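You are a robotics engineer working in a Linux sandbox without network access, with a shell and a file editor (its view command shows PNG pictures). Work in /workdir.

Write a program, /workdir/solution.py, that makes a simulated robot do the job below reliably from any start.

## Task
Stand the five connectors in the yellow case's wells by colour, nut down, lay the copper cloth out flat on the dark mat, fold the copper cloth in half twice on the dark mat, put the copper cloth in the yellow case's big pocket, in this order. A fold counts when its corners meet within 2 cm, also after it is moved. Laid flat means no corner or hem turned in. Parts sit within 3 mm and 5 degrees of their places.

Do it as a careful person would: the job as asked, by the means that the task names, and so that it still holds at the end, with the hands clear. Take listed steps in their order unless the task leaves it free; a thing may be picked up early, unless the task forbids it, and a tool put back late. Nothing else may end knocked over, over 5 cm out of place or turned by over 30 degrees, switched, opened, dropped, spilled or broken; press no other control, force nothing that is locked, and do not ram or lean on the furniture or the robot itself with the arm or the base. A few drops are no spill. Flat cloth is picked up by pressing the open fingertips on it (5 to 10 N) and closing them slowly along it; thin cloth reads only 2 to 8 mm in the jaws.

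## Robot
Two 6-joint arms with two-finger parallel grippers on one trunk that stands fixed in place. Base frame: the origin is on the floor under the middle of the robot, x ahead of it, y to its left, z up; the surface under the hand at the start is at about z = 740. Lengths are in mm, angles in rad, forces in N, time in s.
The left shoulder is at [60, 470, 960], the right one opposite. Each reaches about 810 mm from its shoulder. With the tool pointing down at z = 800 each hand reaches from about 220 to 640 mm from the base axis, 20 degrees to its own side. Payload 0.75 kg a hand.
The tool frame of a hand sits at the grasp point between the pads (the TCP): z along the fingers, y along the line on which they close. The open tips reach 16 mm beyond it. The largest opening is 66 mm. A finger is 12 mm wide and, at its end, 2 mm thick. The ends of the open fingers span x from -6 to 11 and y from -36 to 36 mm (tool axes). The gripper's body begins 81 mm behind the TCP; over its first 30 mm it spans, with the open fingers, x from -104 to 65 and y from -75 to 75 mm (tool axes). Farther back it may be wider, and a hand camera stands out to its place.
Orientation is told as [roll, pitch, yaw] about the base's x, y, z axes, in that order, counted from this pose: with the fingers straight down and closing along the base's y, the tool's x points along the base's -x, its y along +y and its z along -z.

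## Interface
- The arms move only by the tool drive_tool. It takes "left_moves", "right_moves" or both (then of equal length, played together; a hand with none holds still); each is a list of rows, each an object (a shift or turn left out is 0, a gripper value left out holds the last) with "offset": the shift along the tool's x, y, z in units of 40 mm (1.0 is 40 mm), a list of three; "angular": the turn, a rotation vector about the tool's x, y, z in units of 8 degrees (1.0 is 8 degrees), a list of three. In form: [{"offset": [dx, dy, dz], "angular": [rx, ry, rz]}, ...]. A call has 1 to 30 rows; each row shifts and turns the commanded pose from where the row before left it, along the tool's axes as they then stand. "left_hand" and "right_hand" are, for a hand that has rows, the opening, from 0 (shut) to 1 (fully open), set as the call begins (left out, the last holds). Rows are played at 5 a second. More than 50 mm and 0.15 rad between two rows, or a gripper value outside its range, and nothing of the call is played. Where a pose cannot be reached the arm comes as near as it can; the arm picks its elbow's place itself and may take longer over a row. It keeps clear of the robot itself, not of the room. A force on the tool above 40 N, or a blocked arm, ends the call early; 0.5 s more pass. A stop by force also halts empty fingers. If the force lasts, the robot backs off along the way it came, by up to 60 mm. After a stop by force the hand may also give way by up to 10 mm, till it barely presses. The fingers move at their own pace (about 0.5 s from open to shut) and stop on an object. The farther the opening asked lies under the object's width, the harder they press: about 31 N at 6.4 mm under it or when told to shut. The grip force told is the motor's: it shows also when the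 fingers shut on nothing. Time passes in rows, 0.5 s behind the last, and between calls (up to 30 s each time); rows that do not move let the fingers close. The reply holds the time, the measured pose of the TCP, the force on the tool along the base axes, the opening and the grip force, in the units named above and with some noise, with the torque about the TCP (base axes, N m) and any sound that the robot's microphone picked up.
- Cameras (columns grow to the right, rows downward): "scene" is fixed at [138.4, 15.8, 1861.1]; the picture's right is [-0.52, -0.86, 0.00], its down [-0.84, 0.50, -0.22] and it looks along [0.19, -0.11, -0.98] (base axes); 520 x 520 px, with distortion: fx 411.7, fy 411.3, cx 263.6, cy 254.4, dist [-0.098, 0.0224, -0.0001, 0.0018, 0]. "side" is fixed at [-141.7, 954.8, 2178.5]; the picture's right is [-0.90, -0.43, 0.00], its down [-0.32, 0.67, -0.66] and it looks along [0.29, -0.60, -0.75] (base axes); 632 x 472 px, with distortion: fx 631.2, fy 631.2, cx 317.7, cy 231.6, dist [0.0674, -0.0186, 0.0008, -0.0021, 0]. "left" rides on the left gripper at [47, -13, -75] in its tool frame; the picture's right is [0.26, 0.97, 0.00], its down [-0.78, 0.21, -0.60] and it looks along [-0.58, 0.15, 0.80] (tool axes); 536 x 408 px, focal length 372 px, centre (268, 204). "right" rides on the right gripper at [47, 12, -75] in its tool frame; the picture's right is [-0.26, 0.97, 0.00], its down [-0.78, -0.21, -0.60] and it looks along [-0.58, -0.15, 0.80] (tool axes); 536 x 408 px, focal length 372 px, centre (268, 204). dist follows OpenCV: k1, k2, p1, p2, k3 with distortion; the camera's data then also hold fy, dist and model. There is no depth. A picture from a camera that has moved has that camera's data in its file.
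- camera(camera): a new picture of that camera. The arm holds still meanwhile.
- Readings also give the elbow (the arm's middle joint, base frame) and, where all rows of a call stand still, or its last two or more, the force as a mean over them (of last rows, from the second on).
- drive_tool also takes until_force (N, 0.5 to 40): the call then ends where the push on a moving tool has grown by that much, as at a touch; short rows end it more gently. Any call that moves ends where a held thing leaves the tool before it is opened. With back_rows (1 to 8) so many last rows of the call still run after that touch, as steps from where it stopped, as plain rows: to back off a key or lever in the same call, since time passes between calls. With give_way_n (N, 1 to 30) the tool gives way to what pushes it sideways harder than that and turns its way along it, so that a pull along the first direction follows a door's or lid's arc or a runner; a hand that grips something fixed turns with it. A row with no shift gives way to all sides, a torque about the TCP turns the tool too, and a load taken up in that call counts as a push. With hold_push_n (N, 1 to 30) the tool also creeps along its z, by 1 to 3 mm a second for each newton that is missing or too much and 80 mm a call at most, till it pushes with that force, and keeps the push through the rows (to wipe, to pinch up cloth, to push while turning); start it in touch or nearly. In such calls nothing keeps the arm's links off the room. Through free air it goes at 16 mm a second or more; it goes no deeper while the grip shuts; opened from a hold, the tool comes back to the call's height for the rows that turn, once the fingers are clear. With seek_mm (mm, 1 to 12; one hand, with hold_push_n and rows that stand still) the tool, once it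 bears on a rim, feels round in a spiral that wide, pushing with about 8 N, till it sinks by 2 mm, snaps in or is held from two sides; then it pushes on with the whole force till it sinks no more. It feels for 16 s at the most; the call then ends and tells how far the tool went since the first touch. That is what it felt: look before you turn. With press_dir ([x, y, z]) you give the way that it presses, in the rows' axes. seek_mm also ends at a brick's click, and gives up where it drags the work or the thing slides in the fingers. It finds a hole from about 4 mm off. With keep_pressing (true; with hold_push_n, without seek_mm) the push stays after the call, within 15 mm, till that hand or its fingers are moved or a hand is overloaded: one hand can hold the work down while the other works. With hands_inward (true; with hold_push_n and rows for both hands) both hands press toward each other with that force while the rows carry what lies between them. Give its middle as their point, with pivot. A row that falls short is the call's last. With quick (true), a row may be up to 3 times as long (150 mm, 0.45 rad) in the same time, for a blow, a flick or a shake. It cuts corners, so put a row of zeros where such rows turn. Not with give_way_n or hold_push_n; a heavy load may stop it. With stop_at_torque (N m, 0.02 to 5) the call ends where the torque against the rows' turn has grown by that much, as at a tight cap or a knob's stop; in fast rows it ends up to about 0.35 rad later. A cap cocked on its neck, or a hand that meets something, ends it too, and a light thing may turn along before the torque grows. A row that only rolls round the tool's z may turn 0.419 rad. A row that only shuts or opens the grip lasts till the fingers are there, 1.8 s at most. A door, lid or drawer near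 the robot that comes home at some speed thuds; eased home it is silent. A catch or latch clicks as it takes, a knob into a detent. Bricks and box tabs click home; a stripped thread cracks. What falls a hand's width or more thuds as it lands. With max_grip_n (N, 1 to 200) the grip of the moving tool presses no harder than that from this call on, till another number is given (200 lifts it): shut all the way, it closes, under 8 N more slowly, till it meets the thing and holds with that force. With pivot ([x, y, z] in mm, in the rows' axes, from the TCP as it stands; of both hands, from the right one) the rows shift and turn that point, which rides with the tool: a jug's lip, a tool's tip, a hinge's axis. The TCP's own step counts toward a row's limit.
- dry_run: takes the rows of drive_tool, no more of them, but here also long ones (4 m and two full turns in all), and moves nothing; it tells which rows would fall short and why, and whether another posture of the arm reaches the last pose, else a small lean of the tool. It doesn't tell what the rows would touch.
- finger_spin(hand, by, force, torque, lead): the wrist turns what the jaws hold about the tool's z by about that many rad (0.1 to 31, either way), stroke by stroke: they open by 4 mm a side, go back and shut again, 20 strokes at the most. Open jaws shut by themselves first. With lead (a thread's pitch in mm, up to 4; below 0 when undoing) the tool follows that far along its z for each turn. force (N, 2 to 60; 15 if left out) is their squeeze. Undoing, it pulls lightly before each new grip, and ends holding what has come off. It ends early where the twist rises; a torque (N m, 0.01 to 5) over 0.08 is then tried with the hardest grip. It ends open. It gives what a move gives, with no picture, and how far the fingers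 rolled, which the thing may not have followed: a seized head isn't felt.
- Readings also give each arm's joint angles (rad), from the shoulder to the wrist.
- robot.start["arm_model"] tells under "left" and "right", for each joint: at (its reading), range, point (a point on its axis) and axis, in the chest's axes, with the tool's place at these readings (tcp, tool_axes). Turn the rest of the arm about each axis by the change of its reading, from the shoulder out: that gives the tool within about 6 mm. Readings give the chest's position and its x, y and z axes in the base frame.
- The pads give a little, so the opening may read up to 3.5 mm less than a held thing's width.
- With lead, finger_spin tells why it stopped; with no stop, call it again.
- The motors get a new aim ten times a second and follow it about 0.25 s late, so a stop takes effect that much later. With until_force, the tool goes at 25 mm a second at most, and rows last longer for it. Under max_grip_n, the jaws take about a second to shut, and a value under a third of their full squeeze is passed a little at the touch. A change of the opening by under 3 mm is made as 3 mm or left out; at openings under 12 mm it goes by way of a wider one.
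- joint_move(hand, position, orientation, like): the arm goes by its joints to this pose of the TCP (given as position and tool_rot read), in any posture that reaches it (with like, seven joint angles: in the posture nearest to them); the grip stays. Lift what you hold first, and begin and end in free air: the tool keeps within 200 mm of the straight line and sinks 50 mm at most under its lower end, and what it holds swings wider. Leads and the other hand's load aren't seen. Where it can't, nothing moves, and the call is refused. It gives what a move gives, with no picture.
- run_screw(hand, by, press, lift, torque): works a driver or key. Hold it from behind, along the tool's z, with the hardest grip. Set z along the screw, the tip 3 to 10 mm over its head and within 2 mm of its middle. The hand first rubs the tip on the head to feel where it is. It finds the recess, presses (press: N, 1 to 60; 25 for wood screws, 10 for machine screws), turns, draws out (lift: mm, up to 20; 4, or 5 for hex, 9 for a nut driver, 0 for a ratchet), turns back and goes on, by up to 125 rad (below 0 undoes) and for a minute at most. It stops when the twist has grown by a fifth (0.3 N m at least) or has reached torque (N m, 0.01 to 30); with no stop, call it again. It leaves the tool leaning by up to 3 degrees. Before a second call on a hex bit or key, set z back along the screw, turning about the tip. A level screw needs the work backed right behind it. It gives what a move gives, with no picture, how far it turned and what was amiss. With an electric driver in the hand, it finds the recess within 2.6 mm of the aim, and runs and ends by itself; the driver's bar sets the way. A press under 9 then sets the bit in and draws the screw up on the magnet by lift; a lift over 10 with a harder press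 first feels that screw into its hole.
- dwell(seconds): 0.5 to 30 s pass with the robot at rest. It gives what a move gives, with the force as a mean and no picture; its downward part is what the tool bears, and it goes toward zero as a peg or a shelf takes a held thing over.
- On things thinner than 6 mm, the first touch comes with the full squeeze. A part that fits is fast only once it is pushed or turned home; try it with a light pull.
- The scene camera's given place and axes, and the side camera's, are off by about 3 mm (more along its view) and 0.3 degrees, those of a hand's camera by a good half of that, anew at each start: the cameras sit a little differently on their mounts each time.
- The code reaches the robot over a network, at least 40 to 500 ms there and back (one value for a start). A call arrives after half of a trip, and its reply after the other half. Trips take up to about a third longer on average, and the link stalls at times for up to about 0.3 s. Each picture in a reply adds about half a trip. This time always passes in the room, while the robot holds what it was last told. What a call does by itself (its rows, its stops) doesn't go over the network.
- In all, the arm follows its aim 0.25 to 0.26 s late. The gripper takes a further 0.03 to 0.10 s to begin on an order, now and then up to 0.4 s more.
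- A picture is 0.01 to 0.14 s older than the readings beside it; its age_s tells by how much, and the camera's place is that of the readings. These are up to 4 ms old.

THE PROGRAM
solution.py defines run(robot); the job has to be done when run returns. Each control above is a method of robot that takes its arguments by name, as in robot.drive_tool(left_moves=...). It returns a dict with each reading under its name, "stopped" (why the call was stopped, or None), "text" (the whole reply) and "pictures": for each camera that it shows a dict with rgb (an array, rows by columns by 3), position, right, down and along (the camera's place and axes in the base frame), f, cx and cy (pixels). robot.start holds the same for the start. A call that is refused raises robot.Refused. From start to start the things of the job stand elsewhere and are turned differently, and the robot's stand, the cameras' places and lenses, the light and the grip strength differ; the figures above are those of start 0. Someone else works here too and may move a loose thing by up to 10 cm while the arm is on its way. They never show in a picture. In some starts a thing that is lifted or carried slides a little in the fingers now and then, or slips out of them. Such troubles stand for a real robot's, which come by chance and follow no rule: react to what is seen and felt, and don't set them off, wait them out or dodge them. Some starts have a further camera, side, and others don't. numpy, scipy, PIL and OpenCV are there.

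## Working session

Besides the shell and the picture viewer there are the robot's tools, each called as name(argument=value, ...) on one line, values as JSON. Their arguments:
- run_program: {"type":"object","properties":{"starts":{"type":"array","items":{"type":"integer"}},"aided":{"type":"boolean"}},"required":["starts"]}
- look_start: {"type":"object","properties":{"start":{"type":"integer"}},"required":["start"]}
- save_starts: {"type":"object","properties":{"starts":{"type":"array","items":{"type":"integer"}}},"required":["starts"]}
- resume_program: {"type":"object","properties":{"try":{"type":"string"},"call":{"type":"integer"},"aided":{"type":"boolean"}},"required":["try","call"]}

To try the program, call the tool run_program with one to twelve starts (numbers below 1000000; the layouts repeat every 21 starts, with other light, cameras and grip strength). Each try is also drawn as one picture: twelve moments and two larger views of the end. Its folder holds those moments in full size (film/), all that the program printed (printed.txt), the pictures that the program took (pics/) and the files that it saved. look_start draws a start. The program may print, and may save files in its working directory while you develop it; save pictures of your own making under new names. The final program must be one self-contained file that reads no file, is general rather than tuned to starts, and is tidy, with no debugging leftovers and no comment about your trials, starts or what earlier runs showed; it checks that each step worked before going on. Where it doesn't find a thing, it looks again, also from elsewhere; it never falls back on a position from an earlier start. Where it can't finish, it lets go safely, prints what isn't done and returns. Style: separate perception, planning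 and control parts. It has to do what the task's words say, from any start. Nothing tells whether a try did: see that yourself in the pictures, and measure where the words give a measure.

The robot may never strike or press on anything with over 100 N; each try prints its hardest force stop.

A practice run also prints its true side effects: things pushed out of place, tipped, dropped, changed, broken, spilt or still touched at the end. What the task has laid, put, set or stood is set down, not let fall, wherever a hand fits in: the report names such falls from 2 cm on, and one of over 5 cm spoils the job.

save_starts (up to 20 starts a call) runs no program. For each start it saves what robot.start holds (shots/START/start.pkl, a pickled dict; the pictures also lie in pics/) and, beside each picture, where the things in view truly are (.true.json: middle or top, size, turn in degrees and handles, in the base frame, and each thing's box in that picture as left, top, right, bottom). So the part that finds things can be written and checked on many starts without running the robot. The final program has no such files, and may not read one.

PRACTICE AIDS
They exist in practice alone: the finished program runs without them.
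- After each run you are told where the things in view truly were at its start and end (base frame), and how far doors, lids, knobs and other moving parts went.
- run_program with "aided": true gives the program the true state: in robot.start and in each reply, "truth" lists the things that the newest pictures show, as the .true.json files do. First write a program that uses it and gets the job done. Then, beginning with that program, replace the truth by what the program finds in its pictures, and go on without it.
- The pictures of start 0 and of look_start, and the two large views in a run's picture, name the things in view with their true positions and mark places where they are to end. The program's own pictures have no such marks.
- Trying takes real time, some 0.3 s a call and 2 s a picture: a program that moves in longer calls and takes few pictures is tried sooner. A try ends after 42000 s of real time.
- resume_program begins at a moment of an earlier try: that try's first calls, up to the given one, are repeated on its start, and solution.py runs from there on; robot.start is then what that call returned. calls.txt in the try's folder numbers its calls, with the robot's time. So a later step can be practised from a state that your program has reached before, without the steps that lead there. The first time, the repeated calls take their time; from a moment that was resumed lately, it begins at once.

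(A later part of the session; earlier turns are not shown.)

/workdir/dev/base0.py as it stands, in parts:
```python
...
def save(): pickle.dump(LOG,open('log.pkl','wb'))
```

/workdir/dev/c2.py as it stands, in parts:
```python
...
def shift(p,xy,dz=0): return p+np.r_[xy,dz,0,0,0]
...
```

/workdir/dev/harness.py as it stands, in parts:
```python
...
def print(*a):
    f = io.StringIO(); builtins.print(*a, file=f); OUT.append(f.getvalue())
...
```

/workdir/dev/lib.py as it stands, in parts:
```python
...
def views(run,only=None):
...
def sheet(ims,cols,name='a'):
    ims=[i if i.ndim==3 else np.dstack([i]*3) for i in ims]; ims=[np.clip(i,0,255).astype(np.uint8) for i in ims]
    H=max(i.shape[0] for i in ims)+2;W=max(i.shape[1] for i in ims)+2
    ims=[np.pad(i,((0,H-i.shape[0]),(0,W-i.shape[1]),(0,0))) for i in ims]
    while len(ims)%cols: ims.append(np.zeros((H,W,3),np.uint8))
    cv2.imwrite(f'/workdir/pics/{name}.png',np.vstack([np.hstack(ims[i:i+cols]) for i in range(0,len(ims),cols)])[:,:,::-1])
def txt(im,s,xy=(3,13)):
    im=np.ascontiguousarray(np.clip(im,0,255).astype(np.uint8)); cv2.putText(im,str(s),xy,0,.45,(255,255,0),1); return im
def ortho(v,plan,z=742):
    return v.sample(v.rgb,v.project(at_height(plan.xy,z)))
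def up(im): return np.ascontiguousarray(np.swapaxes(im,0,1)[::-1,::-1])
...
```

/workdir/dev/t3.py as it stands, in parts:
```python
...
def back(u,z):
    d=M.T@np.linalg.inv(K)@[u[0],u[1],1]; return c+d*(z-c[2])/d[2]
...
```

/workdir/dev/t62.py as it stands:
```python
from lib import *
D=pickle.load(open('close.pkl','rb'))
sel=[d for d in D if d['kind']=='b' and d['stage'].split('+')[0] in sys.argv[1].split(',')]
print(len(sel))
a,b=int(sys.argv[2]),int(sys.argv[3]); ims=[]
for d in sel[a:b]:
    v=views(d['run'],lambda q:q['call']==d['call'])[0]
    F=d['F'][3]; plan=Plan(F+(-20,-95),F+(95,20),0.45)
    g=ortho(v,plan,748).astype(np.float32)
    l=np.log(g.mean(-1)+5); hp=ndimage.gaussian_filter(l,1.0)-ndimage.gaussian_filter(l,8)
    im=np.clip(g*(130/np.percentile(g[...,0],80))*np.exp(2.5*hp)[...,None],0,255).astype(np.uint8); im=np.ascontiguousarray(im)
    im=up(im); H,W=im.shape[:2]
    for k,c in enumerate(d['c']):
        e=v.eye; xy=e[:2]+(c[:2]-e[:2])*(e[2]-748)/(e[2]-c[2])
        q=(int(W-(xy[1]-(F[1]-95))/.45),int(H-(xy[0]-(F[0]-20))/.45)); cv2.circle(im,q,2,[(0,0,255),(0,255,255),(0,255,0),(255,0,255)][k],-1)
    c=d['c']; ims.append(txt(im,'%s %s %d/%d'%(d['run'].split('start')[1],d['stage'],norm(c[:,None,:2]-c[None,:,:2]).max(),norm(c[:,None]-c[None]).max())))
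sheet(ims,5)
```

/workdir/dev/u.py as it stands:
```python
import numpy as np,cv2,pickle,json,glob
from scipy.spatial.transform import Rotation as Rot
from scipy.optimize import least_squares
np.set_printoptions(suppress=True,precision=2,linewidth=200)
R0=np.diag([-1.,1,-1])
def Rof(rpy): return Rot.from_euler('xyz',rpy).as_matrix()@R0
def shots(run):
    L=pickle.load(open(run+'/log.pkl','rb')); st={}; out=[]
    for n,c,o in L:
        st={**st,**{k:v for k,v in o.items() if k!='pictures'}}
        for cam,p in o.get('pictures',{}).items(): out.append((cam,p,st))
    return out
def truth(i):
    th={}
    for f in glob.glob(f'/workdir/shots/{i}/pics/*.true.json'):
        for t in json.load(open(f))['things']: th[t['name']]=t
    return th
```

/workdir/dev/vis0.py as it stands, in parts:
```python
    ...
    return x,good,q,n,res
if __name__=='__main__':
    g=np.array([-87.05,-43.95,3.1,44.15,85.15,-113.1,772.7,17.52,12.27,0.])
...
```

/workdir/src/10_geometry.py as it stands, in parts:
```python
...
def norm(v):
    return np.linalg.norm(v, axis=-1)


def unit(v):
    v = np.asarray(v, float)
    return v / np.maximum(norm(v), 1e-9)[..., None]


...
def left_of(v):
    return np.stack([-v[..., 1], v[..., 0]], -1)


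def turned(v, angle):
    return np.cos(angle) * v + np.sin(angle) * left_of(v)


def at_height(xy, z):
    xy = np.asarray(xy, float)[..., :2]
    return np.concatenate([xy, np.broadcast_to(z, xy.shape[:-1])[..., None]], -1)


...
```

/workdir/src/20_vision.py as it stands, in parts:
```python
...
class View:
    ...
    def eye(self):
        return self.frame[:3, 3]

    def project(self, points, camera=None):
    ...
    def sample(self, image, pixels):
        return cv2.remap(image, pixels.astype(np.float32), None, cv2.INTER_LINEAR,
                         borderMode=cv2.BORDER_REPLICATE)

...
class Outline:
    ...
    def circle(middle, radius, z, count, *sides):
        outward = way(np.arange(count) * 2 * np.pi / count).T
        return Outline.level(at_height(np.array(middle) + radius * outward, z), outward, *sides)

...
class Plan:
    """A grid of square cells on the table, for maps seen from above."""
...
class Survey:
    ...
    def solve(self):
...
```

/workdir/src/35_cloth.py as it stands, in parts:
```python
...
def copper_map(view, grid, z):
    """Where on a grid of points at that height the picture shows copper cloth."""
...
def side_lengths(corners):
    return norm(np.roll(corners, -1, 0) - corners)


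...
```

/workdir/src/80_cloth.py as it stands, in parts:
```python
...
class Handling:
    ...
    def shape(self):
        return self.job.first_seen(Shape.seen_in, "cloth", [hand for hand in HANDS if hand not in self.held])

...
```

View /workdir/pics/a.png

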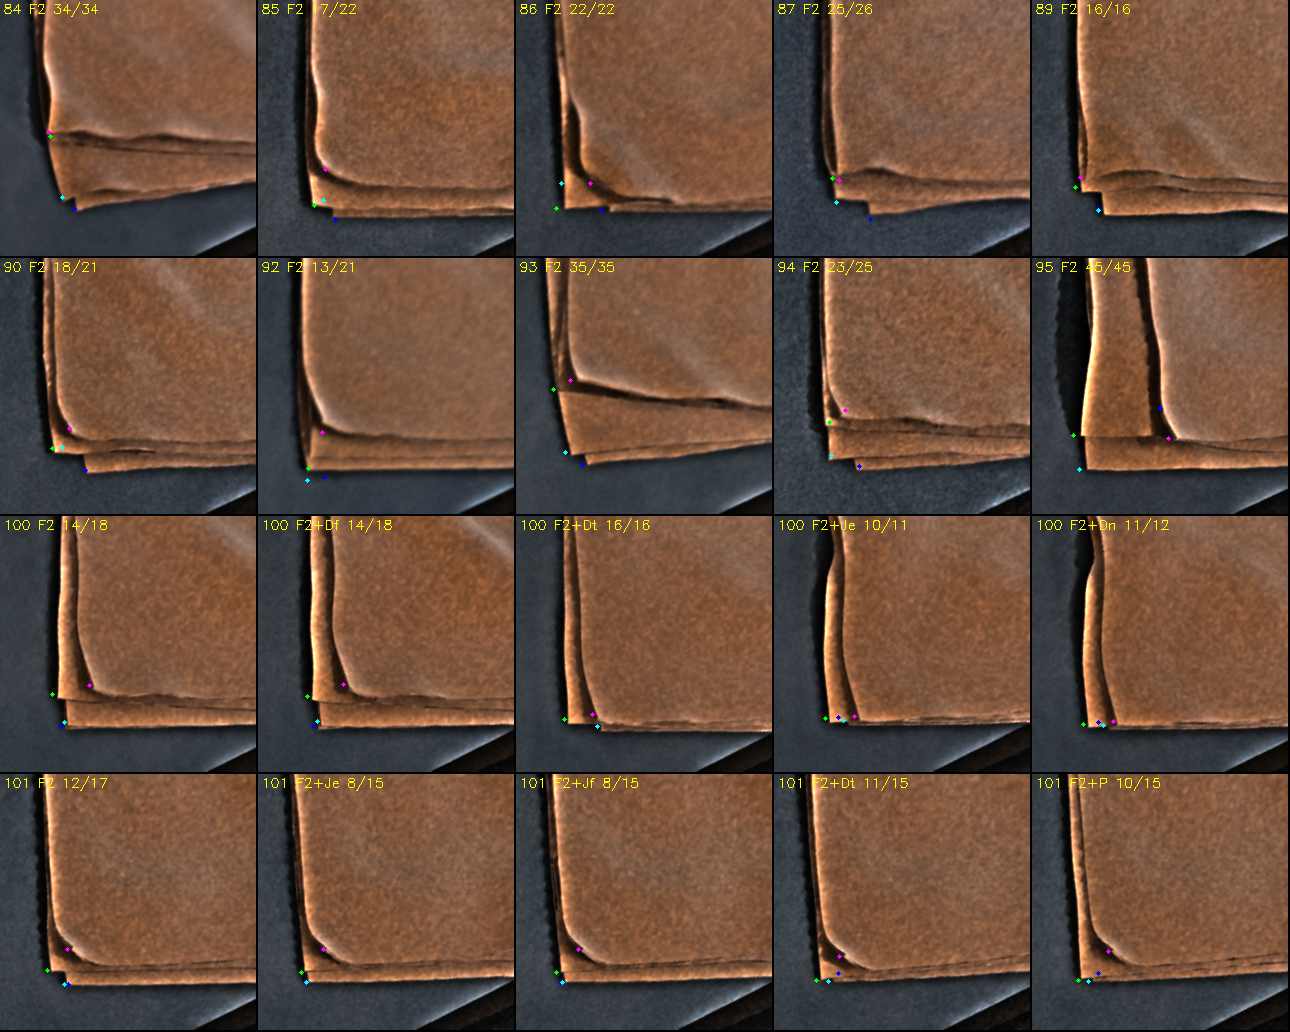

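```bash
cd /workdir/dev; python3 - <<'E'
import pickle,numpy as np
D=pickle.load(open('close.pkl','rb'))
for d in D:
    if d['kind']=='b' and d['run'].startswith('060'):
        c=d['c']; F=d['F']; L=np.linalg.norm(np.roll(F,-1,0)-F,axis=1)
        print(d['run'][9:],d['stage'],(c[1:]-c[0]).astype(int).tolist(),int(np.linalg.norm(c[:,None]-c[None],axis=-1).max()),L.astype(int))
E
python3 t62.py FQ,W 0 25
```

```text
84 F2 [[5, 6, 0], [29, 14, 6], [31, 15, 6]] 34 [167 165 191 168]
84 FQ [[6, 2, 0], [33, 2, 4], [39, -1, 6]] 39 [164 175 197 167]
84 FQ [[5, 3, 0], [30, -8, 4], [36, -12, 5]] 38 [157 183 197 169]
85 F2 [[7, 7, 3], [3, 12, 6], [14, 11, 14]] 22 [165 165 165 166]
85 FQ [[7, 6, 4], [2, 7, 6], [15, 2, 14]] 20 [164 163 164 171]
85 W [[6, 3, 5], [4, 5, 7], [12, -12, 14]] 22 [153 152 154 157]
86 F2 [[12, 19, 1], [1, 21, 0], [10, 7, 4]] 22 [168 169 168 172]
86 FQ [[10, 8, 4], [1, 6, 3], [10, -8, 5]] 16 [162 168 170 168]
86 W [[7, 7, 5], [-1, 6, 4], [6, -11, 5]] 18 [147 156 160 158]
87 F2 [[6, 17, 3], [14, 21, 8], [13, 18, 8]] 26 [162 164 176 166]
87 FQ [[2, 9, 3], [10, 12, 8], [8, 9, 8]] 17 [156 164 172 167]
87 W [[1, 3, 4], [6, 3, 10], [8, 5, 11]] 14 [149 153 158 154]
89 F2 [[-2, 1, 2], [9, 11, 1], [12, 10, 4]] 16 [171 166 172 158]
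89 FQ [[-1, 4, 2], [10, 12, 6], [9, -8, 5]] 20 [161 161 176 174]
89 W [[2, 2, 1], [13, 8, 11], [10, -14, 9]] 22 [155 152 167 165]
90 F2 [[11, 11, 0], [8, 17, 4], [12, 13, 12]] 21 [163 168 169 166]
90 FQ [[8, 9, 0], [5, 7, 5], [10, 4, 14]] 17 [161 166 168 166]
90 W [[7, 9, 0], [4, 9, 4], [11, 1, 15]] 18 [149 152 155 157]
92 F2 [[-3, 9, 3], [2, 9, 4], [10, 9, 17]] 21 [170 166 169 167]
92 FQ [[-3, 5, 3], [8, 4, 4], [15, 3, 13]] 20 [161 167 174 170]
92 W [[-2, 1, 3], [10, -5, 3], [18, -7, 13]] 23 [154 162 165 156]
93 F2 [[5, 8, 1], [32, 15, 4], [29, 11, 13]] 35 [167 165 199 172]
93 FQ [[3, 8, 1], [30, 18, 4], [27, 15, 13]] 35 [164 171 196 164]
93 FQ [[3, 8, 1], [29, 20, 3], [27, 17, 13]] 35 [160 162 194 165]
94 F2 [[5, 13, 0], [16, 17, 7], [17, 13, 13]] 25 [168 162 178 165]
94 FQ [[5, 7, 0], [16, 12, 8], [16, 7, 14]] 22 [162 164 178 165]
94 W [[4, 4, 0], [16, 10, 9], [16, 7, 15]] 23 [154 156 167 158]
95 F2 [[-27, 36, -2], [-13, 40, 1], [-23, 7, 15]] 45 [167 153 177 162]
95 FQ [[-34, -26, 2], [-21, -18, 1], [-22, -58, 11]] 63 [167 157 174 187]
95 W [[-35, -15, 2], [-22, -11, 1], [-29, -57, 11]] 64 [159 156 166 181]
41
```

View /workdir/pics/a.png

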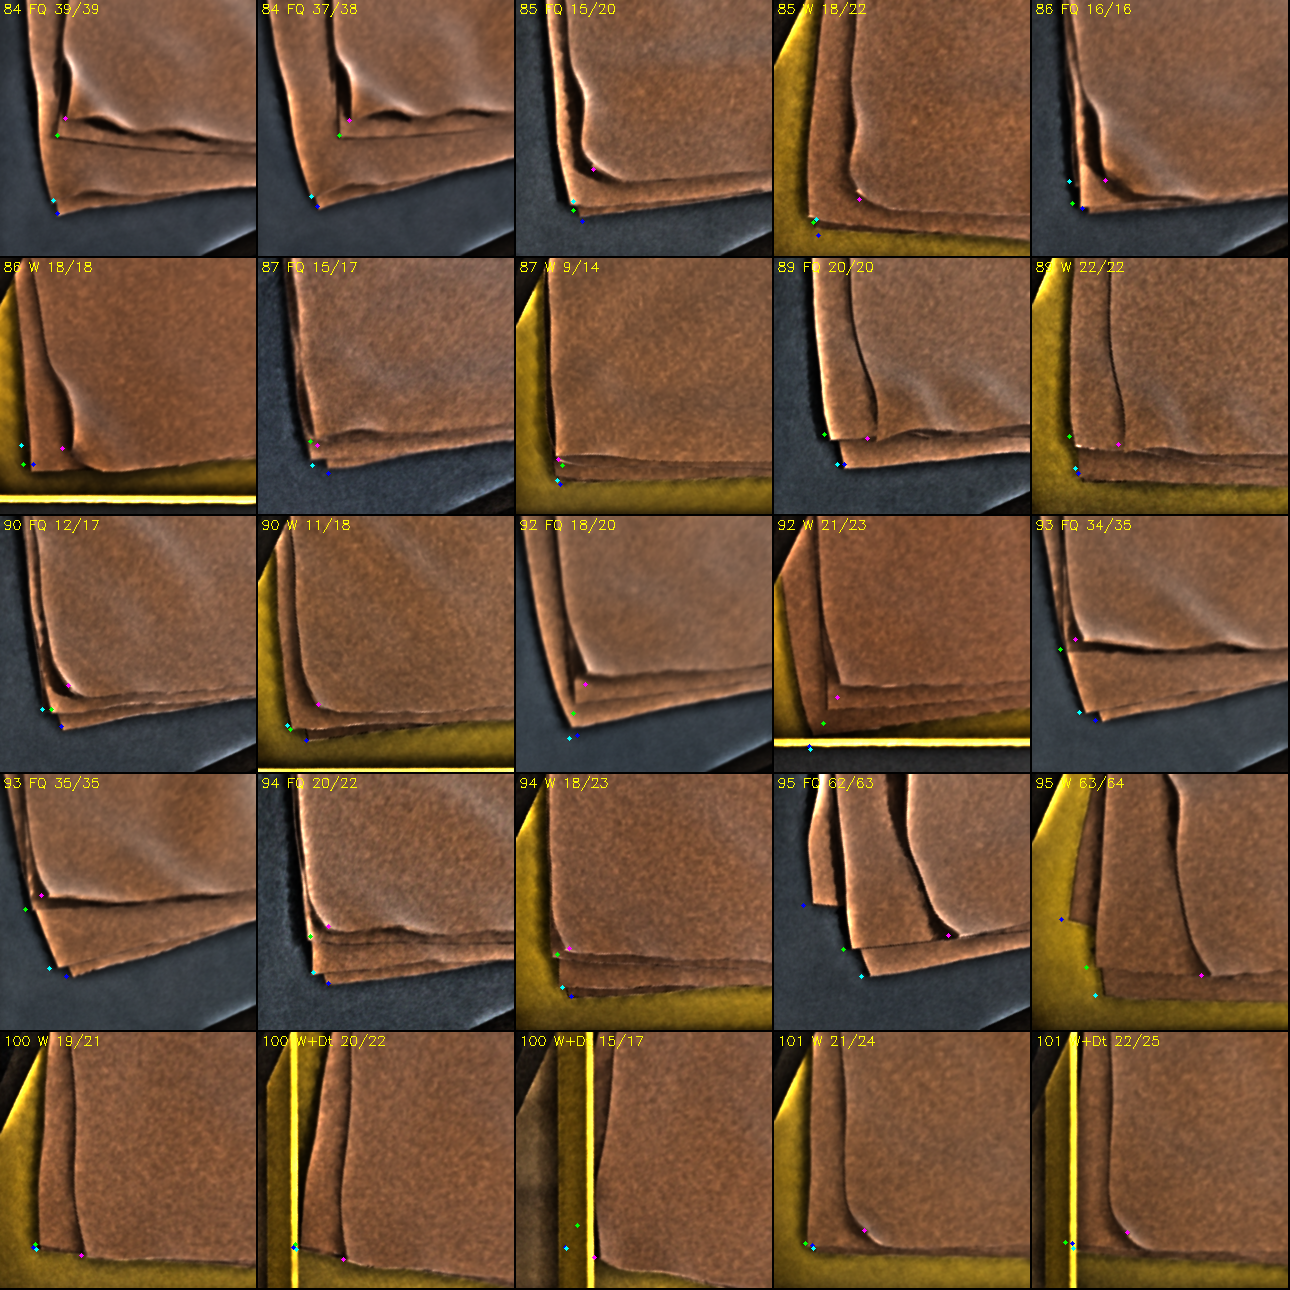

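```bash
cd /workdir/dev; cat t60.py | head -40; python3 t60.py 060,061; grep -v text: ../runs/060_start89/log.txt | tail -50 | cut -c1-220
```

```text
import sys,glob,re,json,numpy as np
def C(m):
    r=re.findall(r'\[\[[-\d,\[\]]*\]\]',m); return np.array(json.loads(r[-1])) if r else None
for run in sorted(sum([glob.glob(f'/workdir/runs/{b}_*') for b in sys.argv[1].split(',')],[])):
    L=[l for l in open(run+'/log.txt') if 'text:' not in l]; o=None
    for i,l in enumerate(L):
        if ' SHAPE ' in l: last=l
        if ' HALVE ' in l:
            c=C(last); m=c.mean(0); o=[int(np.argmax((c[:,:2]-m[:2])@d)) for d in ((-1,-1),(1,-1),(1,1),(-1,1))]
        if ' STOW ' in l or ' SQUARE_UP ' in l:
            S=lambda c:' '.join('%3d%4d'%tuple((c[o[k]]-c[o[0]])[:2]) +'|' for k in (1,2,3))
            out=[]; c0=C(last)
            for m in L[i+1:]:
                if ' hems ' in m: c0=C(m); out.append(S(c0))
                if ' touch ' in m: g=int(m.split()[2]); y0=int(re.findall(r'at\[(-?\d+),(-?\d+)\]',m)[0][1]); miss=re.findall(r'miss(\[.*?\])',m)[0]
                if ' gaps ' in m:
                    y1=re.findall(r"'\[(-?\d+),(-?\d+),(-?\d+)",m)[0]; out.append('g%d %s->%4.1f inner%+3d z%s bot%+3d '%(g,miss.ljust(9),float(re.findall(r'gaps \[(.*?)\]',m)[0]),int(y1[1])-(y0+g/2),y1[2],C(m)[o[0],1]-c0[o[0],1])+S(C(m)))
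                if ' low ' in m and C(m) is not None: out.append(S(C(m)))
                if ' SHAPE ' in m: out.append(S(C(m))); break
                if ' NOTE ' in m: r=re.findall(r'\[(-?\d+),(-?\d+),-?\d+\]',m)[:3]; out.append(' '.join('%3s%4s|'%x for x in r)); break
                if 'SETBACK' in m: break
            print(run[-12:].replace('_start',' '),l.split()[1][:2],'  '.join(out))
/060 84 SQ   5   6|  29  14|  31  15|  g48 [1,1,-1] -> 8.7 inner +2 z2 bot +0   5   6|  29  14|  31  16|    6   2|  33   3|  39  -1|    6   2|  33   2|  39  -1|
/060 84 SQ   6   2|  33   2|  39  -1|  g48 [1,1,-1] -> 6.0 inner -1 z1 bot +0   6   2|  33   2|  39  -4|    5   3|  30  -8|  36 -13|    5   3|  30  -8|  36 -12|
/060 85 SQ   7   7|   3  12|  14  11|  g40 [-1,1,-1]-> 8.3 inner +1 z0 bot +0   7   8|   2  13|  14  12|    7   6|   2   7|  15   1|    7   6|   2   7|  15   2|
/060 85 ST   7   6|   2   7|  15   2|  g40 [0,1,-1] -> 8.5 inner -1 z0 bot +0   7   6|   3   7|  15  -4|    6   4|   3   6|  13 -12|    6   3|   4   5|  12 -12|
/060 86 SQ  12  19|   1  21|  10   7|  g40 [1,3,-1] -> 4.0 inner +4 z7 bot +0  12  20|   1  21|  10   7|   10   7|   1   5|  10  -9|   10   8|   1   6|  10  -8|
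/060 86 ST  10   8|   1   6|  10  -8|  g40 [2,2,0]  -> 4.0 inner -2 z1 bot +0  10   8|   0   6|   9  -8|    7   8|  -2   6|   6 -11|    7   7|  -1   6|   6 -11|
/060 87 SQ   6  17|  14  21|  13  18|  g48 [0,1,-1] -> 3.8 inner +4 z6 bot +0   5  18|  13  23|  12  21|    2  10|   9  12|   8   9|    2   9|  10  12|   8   9|
/060 87 ST   2   9|  10  12|   8   9|  g40 [1,1,0]  -> 3.5 inner +2 z1 bot +0   2   9|   9  12|   8   9|    0   3|   6   3|   7   5|    1   3|   6   3|   8   5|
/060 89 SQ  -2   1|   9  11|  12  10|  g48 [0,2,-1] ->10.1 inner -1 z0 bot +3  -1   5|  10  15|  14  14|   -1   4|  10  12|   9  -7|   -1   4|  10  12|   9  -8|
/060 89 ST  -1   4|  10  12|   9  -8|  g40 [2,0,-1] -> 8.6 inner +3 z0 bot +0  -1   4|  10  11|  10 -11|    2   3|  12   8|  11 -13|    2   2|  13   8|  10 -14|
/060 90 SQ  11  11|   8  17|  12  13|  g40 [0,0,-1] -> 7.0 inner +1 z0 bot +0  10  12|   8  18|  13  13|   10   9|   6   7|  11   3|    8   9|   5   7|  10   4|
/060 90 ST   8   9|   5   7|  10   4|  g40 [1,2,-1] -> 4.4 inner +0 z1 bot +0   8   9|   5   7|  12  -3|    7   9|   4   9|  11   2|    7   9|   4   9|  11   1|
/060 92 SQ  -3   9|   2   9|  10   9|  g48 [1,1,-1] ->10.4 inner +1 z1 bot +0  -2  11|   3  10|  10  12|   -3   5|   7   4|  14   3|   -3   5|   8   4|  15   3|
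/060 92 ST  -3   5|   8   4|  15   3|  g40 [-1,1,-1]-> 4.2 inner +2 z1 bot +0  -3   5|   8   2|  17  -1|   -2   1|  10  -5|  18  -7|   -2   1|  10  -5|  18  -7|
/060 93 SQ   5   8|  32  15|  29  11|  g40 [1,3,-1] -> 3.3 inner +1 z4 bot +0   4   8|  32  15|  29  11|    3   8|  30  17|  27  13|    3   8|  30  18|  27  15|
/060 93 SQ   3   8|  30  18|  27  15|  g40 [-1,0,-2]-> 5.3 inner +4 z2 bot -1   3   9|  29  19|  27  16|    3   8|  29  20|  27  17|    3   8|  29  20|  27  17|
/060 94 SQ   5  13|  16  17|  17  13|  g48 [-3,-2,-1]-> 4.7 inner +4 z3 bot +0   5  13|  16  18|  17  14|    5   7|  16  12|  16   7|    5   7|  16  12|  16   7|
/060 94 ST   5   7|  16  12|  16   7|  g40 [0,1,-1] -> 3.4 inner +2 z0 bot +0   5   7|  16  12|  16   7|    4   4|  16  10|  16   7|    4   4|  16  10|  16   7|
/060 95 SQ -27  36| -13  40| -23   7|  g40 [-1,1,-1]-> 4.4 inner -2 z1 bot +1 -27  35| -14  40| -24   1|  -35 -24| -23 -16| -25 -56|  -34 -26| -21 -18| -22 -58|
/060 95 ST -34 -26| -21 -18| -22 -58|  g40 [1,1,-1] -> 8.5 inner -3 z1 bot -1 -35 -25| -22 -17| -21 -60|  -33 -19| -21 -13| -24 -60|  -35 -15| -22 -11| -29 -57|
061 100 ST  -2  -2|  -2   8|  -4  -3|  g42 [0,1,0]  -> 9.7 inner +2 z1 bot +0  -2  -2|  -2   8|  -4  -2|   -1  -1|   0   1|  -6 -18|   -1  -1|   0   1|  -6 -18|
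061 101 ST  -4   5|  -4  10|   2   2|  g42 [1,2,1]  ->10.5 inner +1 z0 bot +0  -4   5|  -4  11|   2   2|   -3   0|  -1   4|   1 -18|   -2   0|   0   4|   2 -17|
061 103 ST   3  14| -21  38| -19  26|  g42 [0,2,0]  -> 5.5 inner +6 z6 bot +0   3  15| -21  37| -19  27|   -1   6| -35  31| -23  19|    0   6| -32  32| -21  19|
061 104 ST -17  21| -12  25| -12  13|  g42 [-2,3,-1]-> 1.9 inner +1 z2 bot +0 -17  21| -12  24| -17   1|   -2   8|   2  10| -18 -39|   -1   7|   3   9| -18 -39|
061 107 ST   3   6|  -5  12|  -2  13|  g42 [0,0,-1] -> 8.8 inner +1 z-1 bot +1   4   9|  -4  15|  -1  16|    2   2|  -2   4|   1   5|    2   3|  -1   5|   1   5|
/061 96 ST -12  -5|  -1   5|   1   1|  g42 [-1,1,1] -> 3.4 inner -1 z0 bot +0 -12  -5|  -1   4|   1 -10|   -5   0|   5   5|   1 -13|   -5   1|   5   6|   1 -12|
/061 97 ST  -4   4|   1   8|  -3   4|  g42 [-1,0,1] -> 3.0 inner +3 z2 bot +1  -4   4|   0   8|  -2  -2|   -3   2|  -1   4|  -1 -14|   -2   2|   1   4|  -1 -15|
/061 98 ST   4   0|  -2  16|  -1  14|  g42 [1,1,0]  -> 6.5 inner +3 z3 bot +0   4   0|  -2  15|  -1  14|    2   6|  -3   7|   0   4|    2   6|  -3   7|  -1   4|
/061 99 ST   1   3|   6  10|  -3   0|  g42 [-2,2,0] -> 7.1 inner +3 z2 bot +0   1   3|   5   9|  -3  -3|    0 -17|   3 -13|   0 -17|   -2 -16|   1 -12|  -2 -16|
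   took {l:Tip([563,119],41,f11) r:Tip([566,-190],-46,f2)}
[172] LAY_BY_EDGE t=285
[183] SHAPE 1.035/0.99 true [[268,-169,745],[588,-148,743],[580,167,745],[256,147,743]]
      frame [[262,-171],[591,-157],[582,169],[256,154]] [330,326,326,325] ['Tip([582,-149],-36,f11)']
[183] HALVE t=316 
   [186] hems l[0,-1] r[0,1] [[268,-169,745],[588,-148,743],[580,167,745],[256,147,743]]
   [194] touch 42 l miss[-3,1,0] at[417,152] yaw -89 lean 0 r miss[-1,0,-1] at[425,-152] yaw 91 lean 0
   [198] gaps [2.2, 2.2] at ['[420,150,0][0,0]', '[426,-151,-1][0,0]'] [[284,-168,743],[574,-152,743],[566,170,745],[276,154,743]]
   [200] hanging ['[269,133,155]', '[267,-171,155]'] [[254,-182,755],[258,-169,759],[274,143,752],[269,136,755]]
   [202] low ['[449,131,27]', '[449,-173,24]'] [[311,-181,755],[316,-176,752],[314,145,743],[311,138,743]]
[209] SHAPE 0.532/0.5 true [[328,-180,755],[333,-176,752],[332,146,743],[328,140,743]]
      frame [[319,-185],[487,-183],[489,142],[324,147]] [168,325,166,332] ['Tip([330,-178],-147,f12)']
      MEET 7 
[209] QUARTER t=359 
   [211] hems l[0,0] [[328,-180,755],[333,-176,752],[332,146,743],[328,140,743]]
   [217] touch 42 l miss[2,-2,3] at[338,-21] yaw -0 lean 24
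   [220] slid l [348,-20] miss [2,-2,3] [-1,-3,3]
   [223] hems l[0,0] [[330,-178,756],[334,-176,753],[332,146,746],[327,129,743]]
   [229] touch 42 l miss[1,-2,1] at[333,-21] yaw -0 lean 24
   [232] gaps [2.2] at ['[338,-26,5][24,-1]'] [[324,-168,753],[329,-168,752],[308,114,743],[311,106,745]]
   [235] lifted [341,-23,16] lower held [[322,-163,753],[326,-163,751],[308,114,743],[311,106,745]]
   [237] hems r[-4,0] [[321,-161,753],[325,-161,751],[308,114,743],[311,106,745]]
   [243] touch 44 r miss[0,3,1] at[477,-17] yaw -0 lean 10
   [246] gaps [6.8] at ['[480,-16,1][11,1]'] [[334,-160,755],[332,-160,754],[313,115,743],[319,109,745]]
   [248] hanging ['[319,129,158]', '[462,129,150]'] [[310,112,751],[308,112,757],[322,135,749],[330,138,757]]
   [250] low ['[324,-51,30]', '[462,-47,15]'] [[309,83,743],[307,85,745],[318,95,744],[321,94,747]]
[257] SHAPE 0.267/0.27 true [[313,61,743],[311,62,745],[322,72,744],[325,71,747]]
      frame [[311,-85],[482,-92],[481,74],[309,73]] [171,165,172,159] ['Tip([318,65],139,f13)', 'Tip([477,-85],-53,f8)']
      MEET 17 
   [261] closeup
[261] SQUARE_UP t=444 
   [263] hems r[0,1] [[313,61,743],[311,62,745],[322,72,744],[325,71,747]]
   [270] touch 48 r miss[0,2,-1] at[396,-76] yaw 1 lean 9
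   [273] gaps [10.1] at ['[396,-53,0][-1,20]'] [[312,64,743],[311,69,745],[322,79,743],[326,78,745]]
   took {r:Tip([397,-87],-89,f0)}
   [275] low ['[413,-158,21]'] [[320,-30,743],[319,-26,745],[330,-18,750],[329,-37,748]]
[282] SHAPE 0.271/0.27 true [[323,-47,743],[322,-43,745],[333,-35,749],[332,-55,748]]
      frame [[335,-207],[495,-188],[494,-27],[318,-33]] [161,161,176,175] ['Tip([326,-43],128,f13)', 'Tip([345,-198],-137,f13)']
      MEET 20 
   [288] closeup
[288] STOW t=484 
   [292] hems r[-1,9] [[323,-47,743],[322,-43,745],[333,-35,749],[332,-55,748]]
   [299] touch 40 r miss[2,0,-1] at[417,-191] yaw 3 lean 11
   [302] gaps [8.6] at ['[415,-168,0][-1,21]'] [[323,-47,743],[322,-43,745],[333,-36,750],[333,-58,749]]
   took {r:Tip([415,-188],-86,f0)}
   [304] low ['[464,-430,24]'] [[377,-312,745],[379,-309,746],[389,-304,756],[388,-325,753]]
[311] SHAPE 0.245/0.27 true [[380,-318,745],[382,-316,746],[393,-310,756],[390,-332,754]]
      frame [[380,-481],[535,-476],[548,-324],[381,-316]] [155,152,167,165] ['Tip([389,-473],-134,f12)', 'Tip([385,-324],118,f9)']
      MEET 22 beyond -6
   [315] closeup
```

```bash
cd /workdir; sed -n 1,150p src/20_vision.py
```

```text
# ======================================================================================
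# Perception: pictures, colours and the landmarks (mat and case)
# ======================================================================================

SLATE, WOOD, YELLOW, RED, ORANGE, BLUE, GREEN, COPPER, WHITE, DARK, UNSEEN = range(11)
SLATE_CHROMA = (-0.10, -0.10)
# What the labels look like, as log(red / green) and log(green / blue).
SAMPLES = [(SLATE, SLATE_CHROMA), (WOOD, (0.27, 0.42)), (COPPER, (0.50, 0.48)),
           (YELLOW, (0.24, 1.25)), (YELLOW, (0.22, 1.9)), (RED, (1.30, 0.05)), (RED, (1.35, 0.6)),
           (ORANGE, (0.78, 0.95)), (ORANGE, (0.8, 1.4)), (ORANGE, (0.85, 2.0)),
           (BLUE, (-0.70, -0.70)), (BLUE, (-0.35, -0.62)), (GREEN, (-0.95, 0.55)), (GREEN, (-0.6, 1.0))]
LEAST_CONTRAST = 0.15
COLOUR = {"green": GREEN, "white": WHITE, "blue": BLUE, "orange": ORANGE, "red": RED}


def any_of(*labels):
    return sum(1 << k for k in set(labels))


def none_of(*labels):
    return any_of(*range(UNSEEN)) & ~any_of(*labels)


class View:
    """A picture with its camera. tone is the colour cast and the mat's brightness in it."""

    def __init__(self, picture, tone=None):
        self.rgb = picture["rgb"].astype(np.float32)
        self.logs = np.log(cv2.GaussianBlur(self.rgb, (0, 0), 0.7) + 4)
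        self.focal = np.array([picture["f"], picture.get("fy", picture["f"])])
        self.centre = np.array([picture["cx"], picture["cy"]]) - 0.5
        self.lens = np.array(picture.get("dist", np.zeros(5)), float)
        axes = np.array([picture["right"], picture["down"], picture["along"]]).T
        self.read_frame = frame(Rotation.from_matrix(axes).as_matrix(), picture["position"])
        self.frame = self.read_frame
        self.joints = self.tool = None
        self.set_tone((0.0, 0.0, 65.0) if tone is None else tone)

    def set_tone(self, tone):
        self.tone = tone
        logs = self.logs
        self.chroma = logs[..., :2] - logs[..., 1:] - np.float32(tone[:2])
        self.light = (np.exp(logs.max(-1)) - 4) / np.float32(tone[2])
        a, b = self.chroma[..., 0], self.chroma[..., 1]
        nearest = np.argmin([(a - p) ** 2 + (b - q) ** 2 for _, (p, q) in SAMPLES], 0)
        labels = np.array([label for label, _ in SAMPLES], np.uint8)[nearest]
        labels[(labels == SLATE) & (self.light > 1.6)] = WHITE
        labels[self.light < np.where(np.isin(labels, (RED, BLUE, GREEN)), 0.35, 0.56)] = DARK
        self.labels = labels

    @property
    def eye(self):
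        return self.frame[:3, 3]

    def project(self, points, camera=None):
        camera = self.frame if camera is None else camera
        local = (np.asarray(points, float) - camera[:3, 3]) @ camera[:3, :3]
        flat = np.clip(local[..., :2] / np.maximum(local[..., 2:], 1e-3), -3, 3)
        if self.lens.any():
            k1, k2, p1, p2, k3 = self.lens
            x, y = flat[..., 0], flat[..., 1]
            r = np.minimum(x * x + y * y, 1.2)
            gain = 1 + r * (k1 + r * (k2 + r * k3))
            flat = np.stack([x * gain + 2 * p1 * x * y + p2 * (r + 2 * x * x),
                             y * gain + 2 * p2 * x * y + p1 * (r + 2 * y * y)], -1)
        return flat * self.focal + self.centre

    def rays(self, pixels):
        flat = (np.asarray(pixels, float) - self.centre) / self.focal
        if self.lens.any() and flat.size:
            flat = cv2.undistortPoints(flat.reshape(-1, 1, 2), np.eye(3), self.lens).reshape(flat.shape)
        return at_height(flat, 1.0) @ self.frame[:3, :3].T

    def on_plane(self, pixels, z):
        rays = self.rays(pixels)
        return self.eye + rays * ((z - self.eye[2]) / np.minimum(rays[..., 2:], -1e-3))

    def pick(self, image, pixels, outside):
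        """Values of an image of this view at the nearest pixels."""
        rows, columns = image.shape[:2]
        x, y = np.rint(pixels[..., 0]).astype(int), np.rint(pixels[..., 1]).astype(int)
        values = image[np.clip(y, 0, rows - 1), np.clip(x, 0, columns - 1)]
        values[(x < 0) | (x >= columns) | (y < 0) | (y >= rows)] = outside
        return values

    def shows(self, pixels, label_sets):
        return (label_sets >> self.pick(self.labels, pixels, UNSEEN).astype(int)) & 1 > 0

    def contrast(self, pixels, others):
        return norm(self.pick(self.logs, pixels, 0) - self.pick(self.logs, others, 0))

    def sample(self, image, pixels):
        return cv2.remap(image, pixels.astype(np.float32), None, cv2.INTER_LINEAR,
                         borderMode=cv2.BORDER_REPLICATE)

    def tone_on(self, mat):
        """Colour cast and brightness as the mat shows them; None if too little of it shows."""
        grid = np.mgrid[-170:171:10, -170:171:10].reshape(2, -1).T
        pixels = self.project(at_height(placed(mat, grid), MAT_Z))
        pixels = pixels[self.shows(pixels, any_of(SLATE))]
        if len(pixels) < 150:
            return None
        cast = np.median(self.pick(self.chroma, pixels, 0), 0) - SLATE_CHROMA + self.tone[:2]
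        return (*cast, np.percentile(self.pick(self.light, pixels, 0), 65) * self.tone[2])


class Outline:
    """Points on edges, with the ways outward and along, and the colours on either side."""

    def __init__(self, points, outward, along, inside, outside, rim=False):
        self.points, self.outward, self.along = points, outward, along
        self.inside, self.outside, self.rim = (np.broadcast_to(part, len(points))
                                               for part in (inside, outside, rim))

    @staticmethod
    def level(points, outward, *sides):
        return Outline(points, at_height(outward, 0.0), at_height(left_of(outward), 0.0), *sides)

    @staticmethod
    def box(half, z, count, *sides):
        along = np.linspace(0.04, 0.96, count)[:, None]
        corners = SQUARE * half
        ends = list(zip(corners, np.roll(corners, -1, 0)))
        points = np.vstack([a + along * (b - a) for a, b in ends])
        outward = np.repeat([-left_of(unit(b - a)) for a, b in ends], count, 0)
        return Outline.level(at_height(points, z), outward, *sides)

    @staticmethod
    def circle(middle, radius, z, count, *sides):
        outward = way(np.arange(count) * 2 * np.pi / count).T
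        return Outline.level(at_height(np.array(middle) + radius * outward, z), outward, *sides)

    def parts(self):
        return self.points, self.outward, self.along, self.inside, self.outside, self.rim

    def __add__(self, other):
        return Outline(*(np.concatenate(pair) for pair in zip(self.parts(), other.parts())))

    def __getitem__(self, which):
        return Outline(*(part[which] for part in self.parts()))

    def moved(self, transform):
        rotation = transform[:3, :3].T
        return Outline(moved(transform, self.points), self.outward @ rotation, self.along @ rotation,
                       *self.parts()[3:])

    def at(self, place):
        return self.moved(twist(np.r_[0, 0, place[2], place[:2], 0]))
```

```bash
cd /workdir/dev; cat > t63.py <<'E'
from lib import *
D=pickle.load(open('close.pkl','rb'))
sel=[d for d in D if d['kind']=='b']
try: V=pickle.load(open('/tmp/closeV.pkl','rb'))
except Exception:
    V=[views(d['run'],lambda q:q['call']==d['call'])[0] for d in sel]
    for v in V: v.info=None
    pickle.dump(V,open('/tmp/closeV.pkl','wb'))
TH=float(os.environ.get('TH',5)); RUN=float(os.environ.get('RUN',18))
def innermost_edge(view,middle,inward,z,half=RUN,deepest=50):
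    runs,depths,slopes=np.arange(-half,half+.1,1.0),np.arange(-14,deepest+14,0.4),np.arange(-0.3,0.31,0.03)
    shade=view.logs.mean(-1)
    grid=middle+runs[:,None,None]*left_of(inward)+(depths[None,None,:]+slopes[:,None,None]*runs[None,:,None])[...,None]*inward
    prof=np.array([view.sample(shade,view.project(at_height(g,z))).mean(0) for g in grid])
    ridge=ndimage.gaussian_filter1d(prof,2.0,axis=1,order=2)
    noise=1.48*np.median(np.abs(ridge[:,depths>deepest-20]))
    s=ridge.max(0)/noise
    peaks=(s==ndimage.maximum_filter1d(s,9))&(s>TH)&(depths<deepest)
    if not peaks.any(): return None
    k=np.flatnonzero(peaks)[-1]
    return middle+depths[k]*inward,unit(left_of(inward)+slopes[ridge[:,k].argmax()]*inward),s[k]
def meet2(a,b):
    n=left_of(np.array([a[1],b[1]])); return np.linalg.solve(n,[n[0]@a[0],n[1]@b[0]])
def top_corner(view,F,z):
    corner=F[3]; u,w=unit(F[2]-F[3]),unit(F[0]-F[3]); T=corner+12*(u+w)
    for _ in range(2):
        a=innermost_edge(view,corner+((T-corner)@w+RUN+10)*w,u,z); b=innermost_edge(view,corner+((T-corner)@u+RUN+10)*u,w,z)
        if a is None or b is None: return None,a,b
        T=meet2(a,b)
    return T,a,b
if __name__=='__main__':
  ims=[];E=[]
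  for d,v in zip(sel,V):
    z=750 if d['stage'][0]=='W' else 748
    T,a,b=top_corner(v,d['F'],z); c=d['c']
    e=None if T is None else T-c[3,:2]; E.append(e if e is not None else (99,99))
    if e is None or norm(e)>float(sys.argv[1]):
        F=d['F'][3]; plan=Plan(F+(-20,-95),F+(95,20),0.45)
        g=ortho(v,plan,z).astype(np.float32); l=np.log(g.mean(-1)+5); hp=ndimage.gaussian_filter(l,1.0)-ndimage.gaussian_filter(l,8)
        im=up(np.clip(g*(130/np.percentile(g[...,0],80))*np.exp(2.5*hp)[...,None],0,255).astype(np.uint8)); H,W=im.shape[:2]
        P=lambda xy:(int(W-(xy[1]-(F[1]-95))/.45),int(H-(xy[0]-(F[0]-20))/.45))
        for k,cc in enumerate(c): cv2.circle(im,P(v.eye[:2]+(cc[:2]-v.eye[:2])*(v.eye[2]-z)/(v.eye[2]-cc[2])),2,[(0,0,255),(0,255,255),(0,255,0),(255,0,255)][k],-1)
        for l in (a,b):
            if l is not None:
                for s in (-1,1): cv2.circle(im,P(l[0]+s*RUN*l[1]),2,(255,255,255),-1)
                cv2.putText(im,'%.0f'%l[2],P(l[0]+(6,-3)),0,.35,(255,255,255),1)
        ims.append(txt(im,'%s %s %s z%d'%(d['run'].split('start')[1],d['stage'],None if e is None else e.astype(int),c[3,2]-c[0,2])))
  E=np.array(E); print(len(E),np.median(E,0),np.percentile(norm(E-np.median(E,0)),[50,75,90,95]),len(ims))
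  sheet(ims[:25],5)
E
python3 t63.py 9
```

```text
108 [ 0.3  -0.07] [ 4.14  7.23 10.73 16.29] 18
```

View /workdir/pics/a.png

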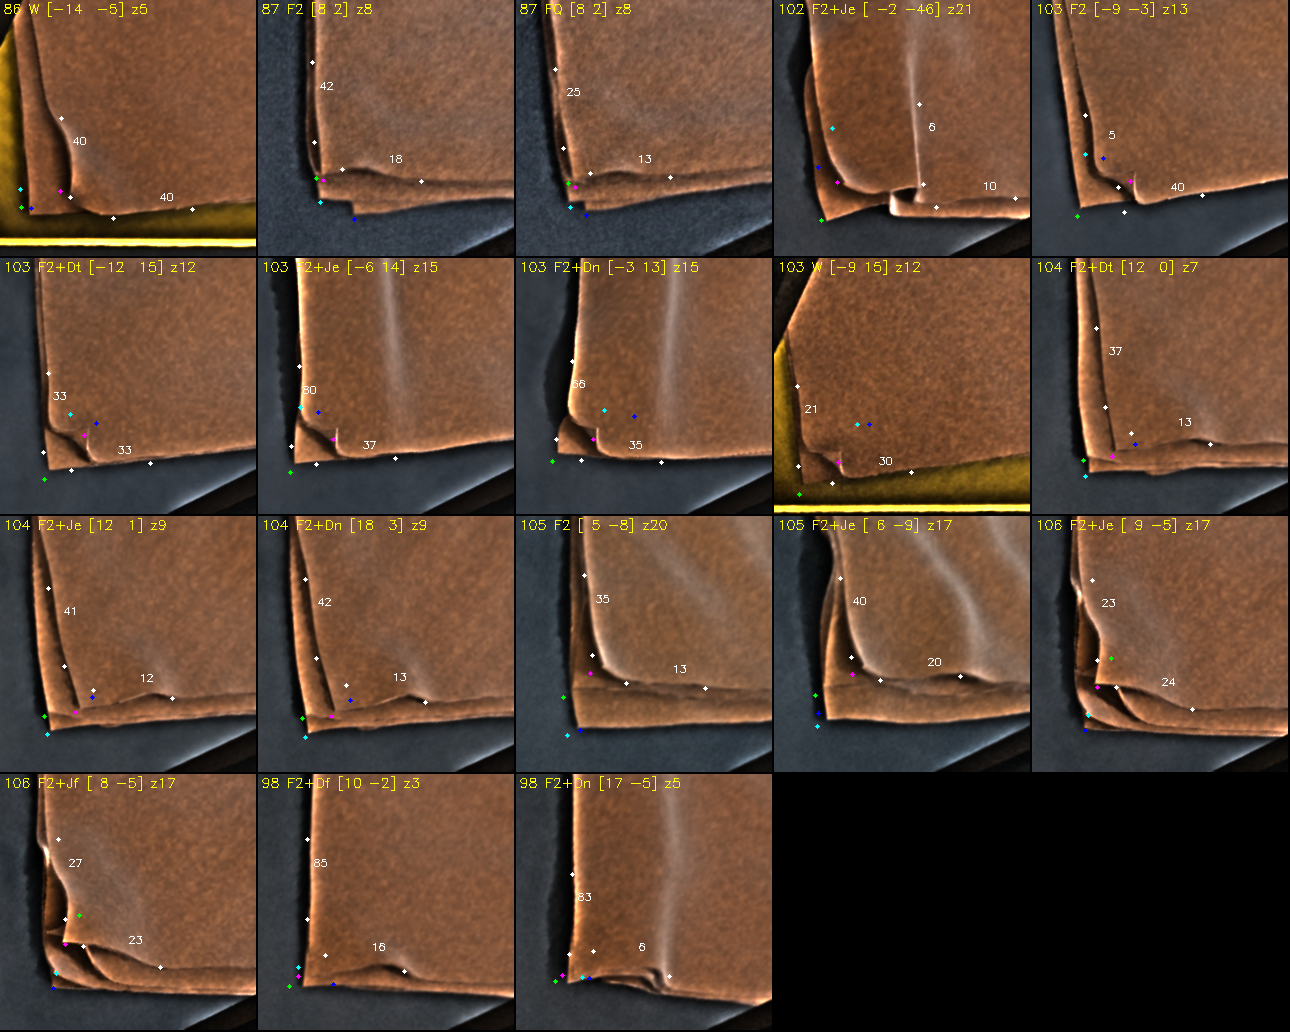

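```bash
cd /workdir/dev; cat > t64.py <<'E'
from lib import *
D=pickle.load(open('close.pkl','rb'))
sel=[d for d in D if d['kind']=='b']
V=pickle.load(open('/tmp/closeV.pkl','rb'))
G=lambda k,d:float(os.environ.get(k,d))
CAP,PULL,BEND,SIG,LEN=G('CAP',3),G('PULL',.035),G('BEND',.25),G('SIG',1.6),G('LEN',7)
def innermost_line(shade):
    slopes=np.array([-2,-1,0,1,2])
    hess=[ndimage.gaussian_filter(shade,SIG,order=o) for o in ((2,0),(1,1),(0,2))]
    gains=[]
    for k in slopes:
        a,b=unit((-k,1)); ridge=a*a*hess[0]+2*a*b*hess[1]+b*b*hess[2]
        n=int(LEN*b)
        ridge=sum(np.roll(ridge,(j,j*k),(0,1)) for j in range(-n,n+1))
        noise=1.48*np.median(np.abs(ridge[:,:60]))
        gains.append(np.clip(ridge/noise,0,CAP)-PULL*0.5*np.arange(shade.shape[1]))
    gains=np.array(gains); R=len(shade)
    total=np.zeros(shade.shape[1]); back=[]
    for r in range(R):
        side=1 if r<R/2 else -1
        opts=np.array([ndimage.shift(total,k,order=0,cval=-1e9)+g[r]-BEND*(abs(k)!=1) for k,g in zip(slopes,gains)])
        back.append(slopes[opts.argmax(0)]); total=opts.max(0)
    path=[int(total.argmax())]
    for b in back[:0:-1]: path.append(path[-1]-b[path[-1]])
    return np.array(path[::-1])
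def corners_seen(view,F,z):
    corner=F[3]; out=-unit(unit(F[2]-F[3])+unit(F[0]-F[3]))
    across,along=np.arange(-50,50.1,.5),np.arange(-115,20,.5)
    grid=corner+across[:,None,None]*left_of(out)+along[None,:,None]*out
    shade=view.sample(view.logs.mean(-1),view.project(at_height(grid,z+4)))
    path=innermost_line(shade); line=grid[np.arange(len(path)),path]
    reach=ndimage.gaussian_filter1d(line@out,2); T=line[reach>reach.max()-.7].mean(0)
    cloth=grid[copper_map(view,grid,z)>0]
    S=[cloth[(cloth@turned(out,a)).argmax()] for a in (-.45,.45)]
    return T,S,line
ims=[];E=[]
for d,v in zip(sel,V):
    z=746 if d['stage'][0]=='W' else 744
    T,S,line=corners_seen(v,d['F'],z); c=d['c']; z+=4
    pr=v.eye[:2]+(c[:,:2]-v.eye[:2])*((v.eye[2]-z)/(v.eye[2]-c[:,2]))[:,None]
    e=T-pr[3]; P3=np.array([T,*S]); est=norm(P3[:,None]-P3[None]).max(); true=norm(c[:,None]-c[None]).max()
    L=side_lengths(d['F'])
    E.append((*e,est,true,'+' in d['stage'],d['stage'][0]=='W',*L))
    if (norm(e)>float(sys.argv[1]) or (abs(est-true)>float(sys.argv[2]) and min(est,true)<24)):
        F=d['F'][3]; plan=Plan(F+(-20,-95),F+(95,20),0.45)
        g=ortho(v,plan,z).astype(np.float32); l=np.log(g.mean(-1)+5); hp=ndimage.gaussian_filter(l,1.0)-ndimage.gaussian_filter(l,8)
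        im=up(np.clip(g*(130/np.percentile(g[...,0],80))*np.exp(2.5*hp)[...,None],0,255).astype(np.uint8)); H,W=im.shape[:2]
        P=lambda xy:(int(W-(xy[1]-(F[1]-95))/.45),int(H-(xy[0]-(F[0]-20))/.45))
        for k,cc in enumerate(pr): cv2.circle(im,P(cc),2,[(0,0,255),(0,255,255),(0,255,0),(255,0,255)][k],-1)
        for p in line[::6]: cv2.circle(im,P(p),1,(255,255,255),-1)
        for p in P3: cv2.circle(im,P(p),5,(255,255,0),1)
        ims.append(txt(im,'%s %s est%d true%d %s'%(d['run'].split('start')[1],d['stage'],est,true,L[[2,3]].astype(int))))
E=np.array(E,float); print(len(E),np.median(E[:,:2],0),np.percentile(norm(E[:,:2]-np.median(E[:,:2],0)),[50,75,90,95]),len(ims),np.percentile(E[:,2]-E[:,3],[5,15,50,85,95]))
np.save('/tmp/E.npy',E)
if ims: sheet(ims[:25],5)
E
time python3 t64.py 8 99
```

```text
108 [ 63.16 -42.34] [36.56 73.33 76.67 78.3 ] 77 [ -3.83  -0.89  77.76 102.11 122.17]
real	0m9.161s
user	0m7.882s
sys	0m1.353s
```

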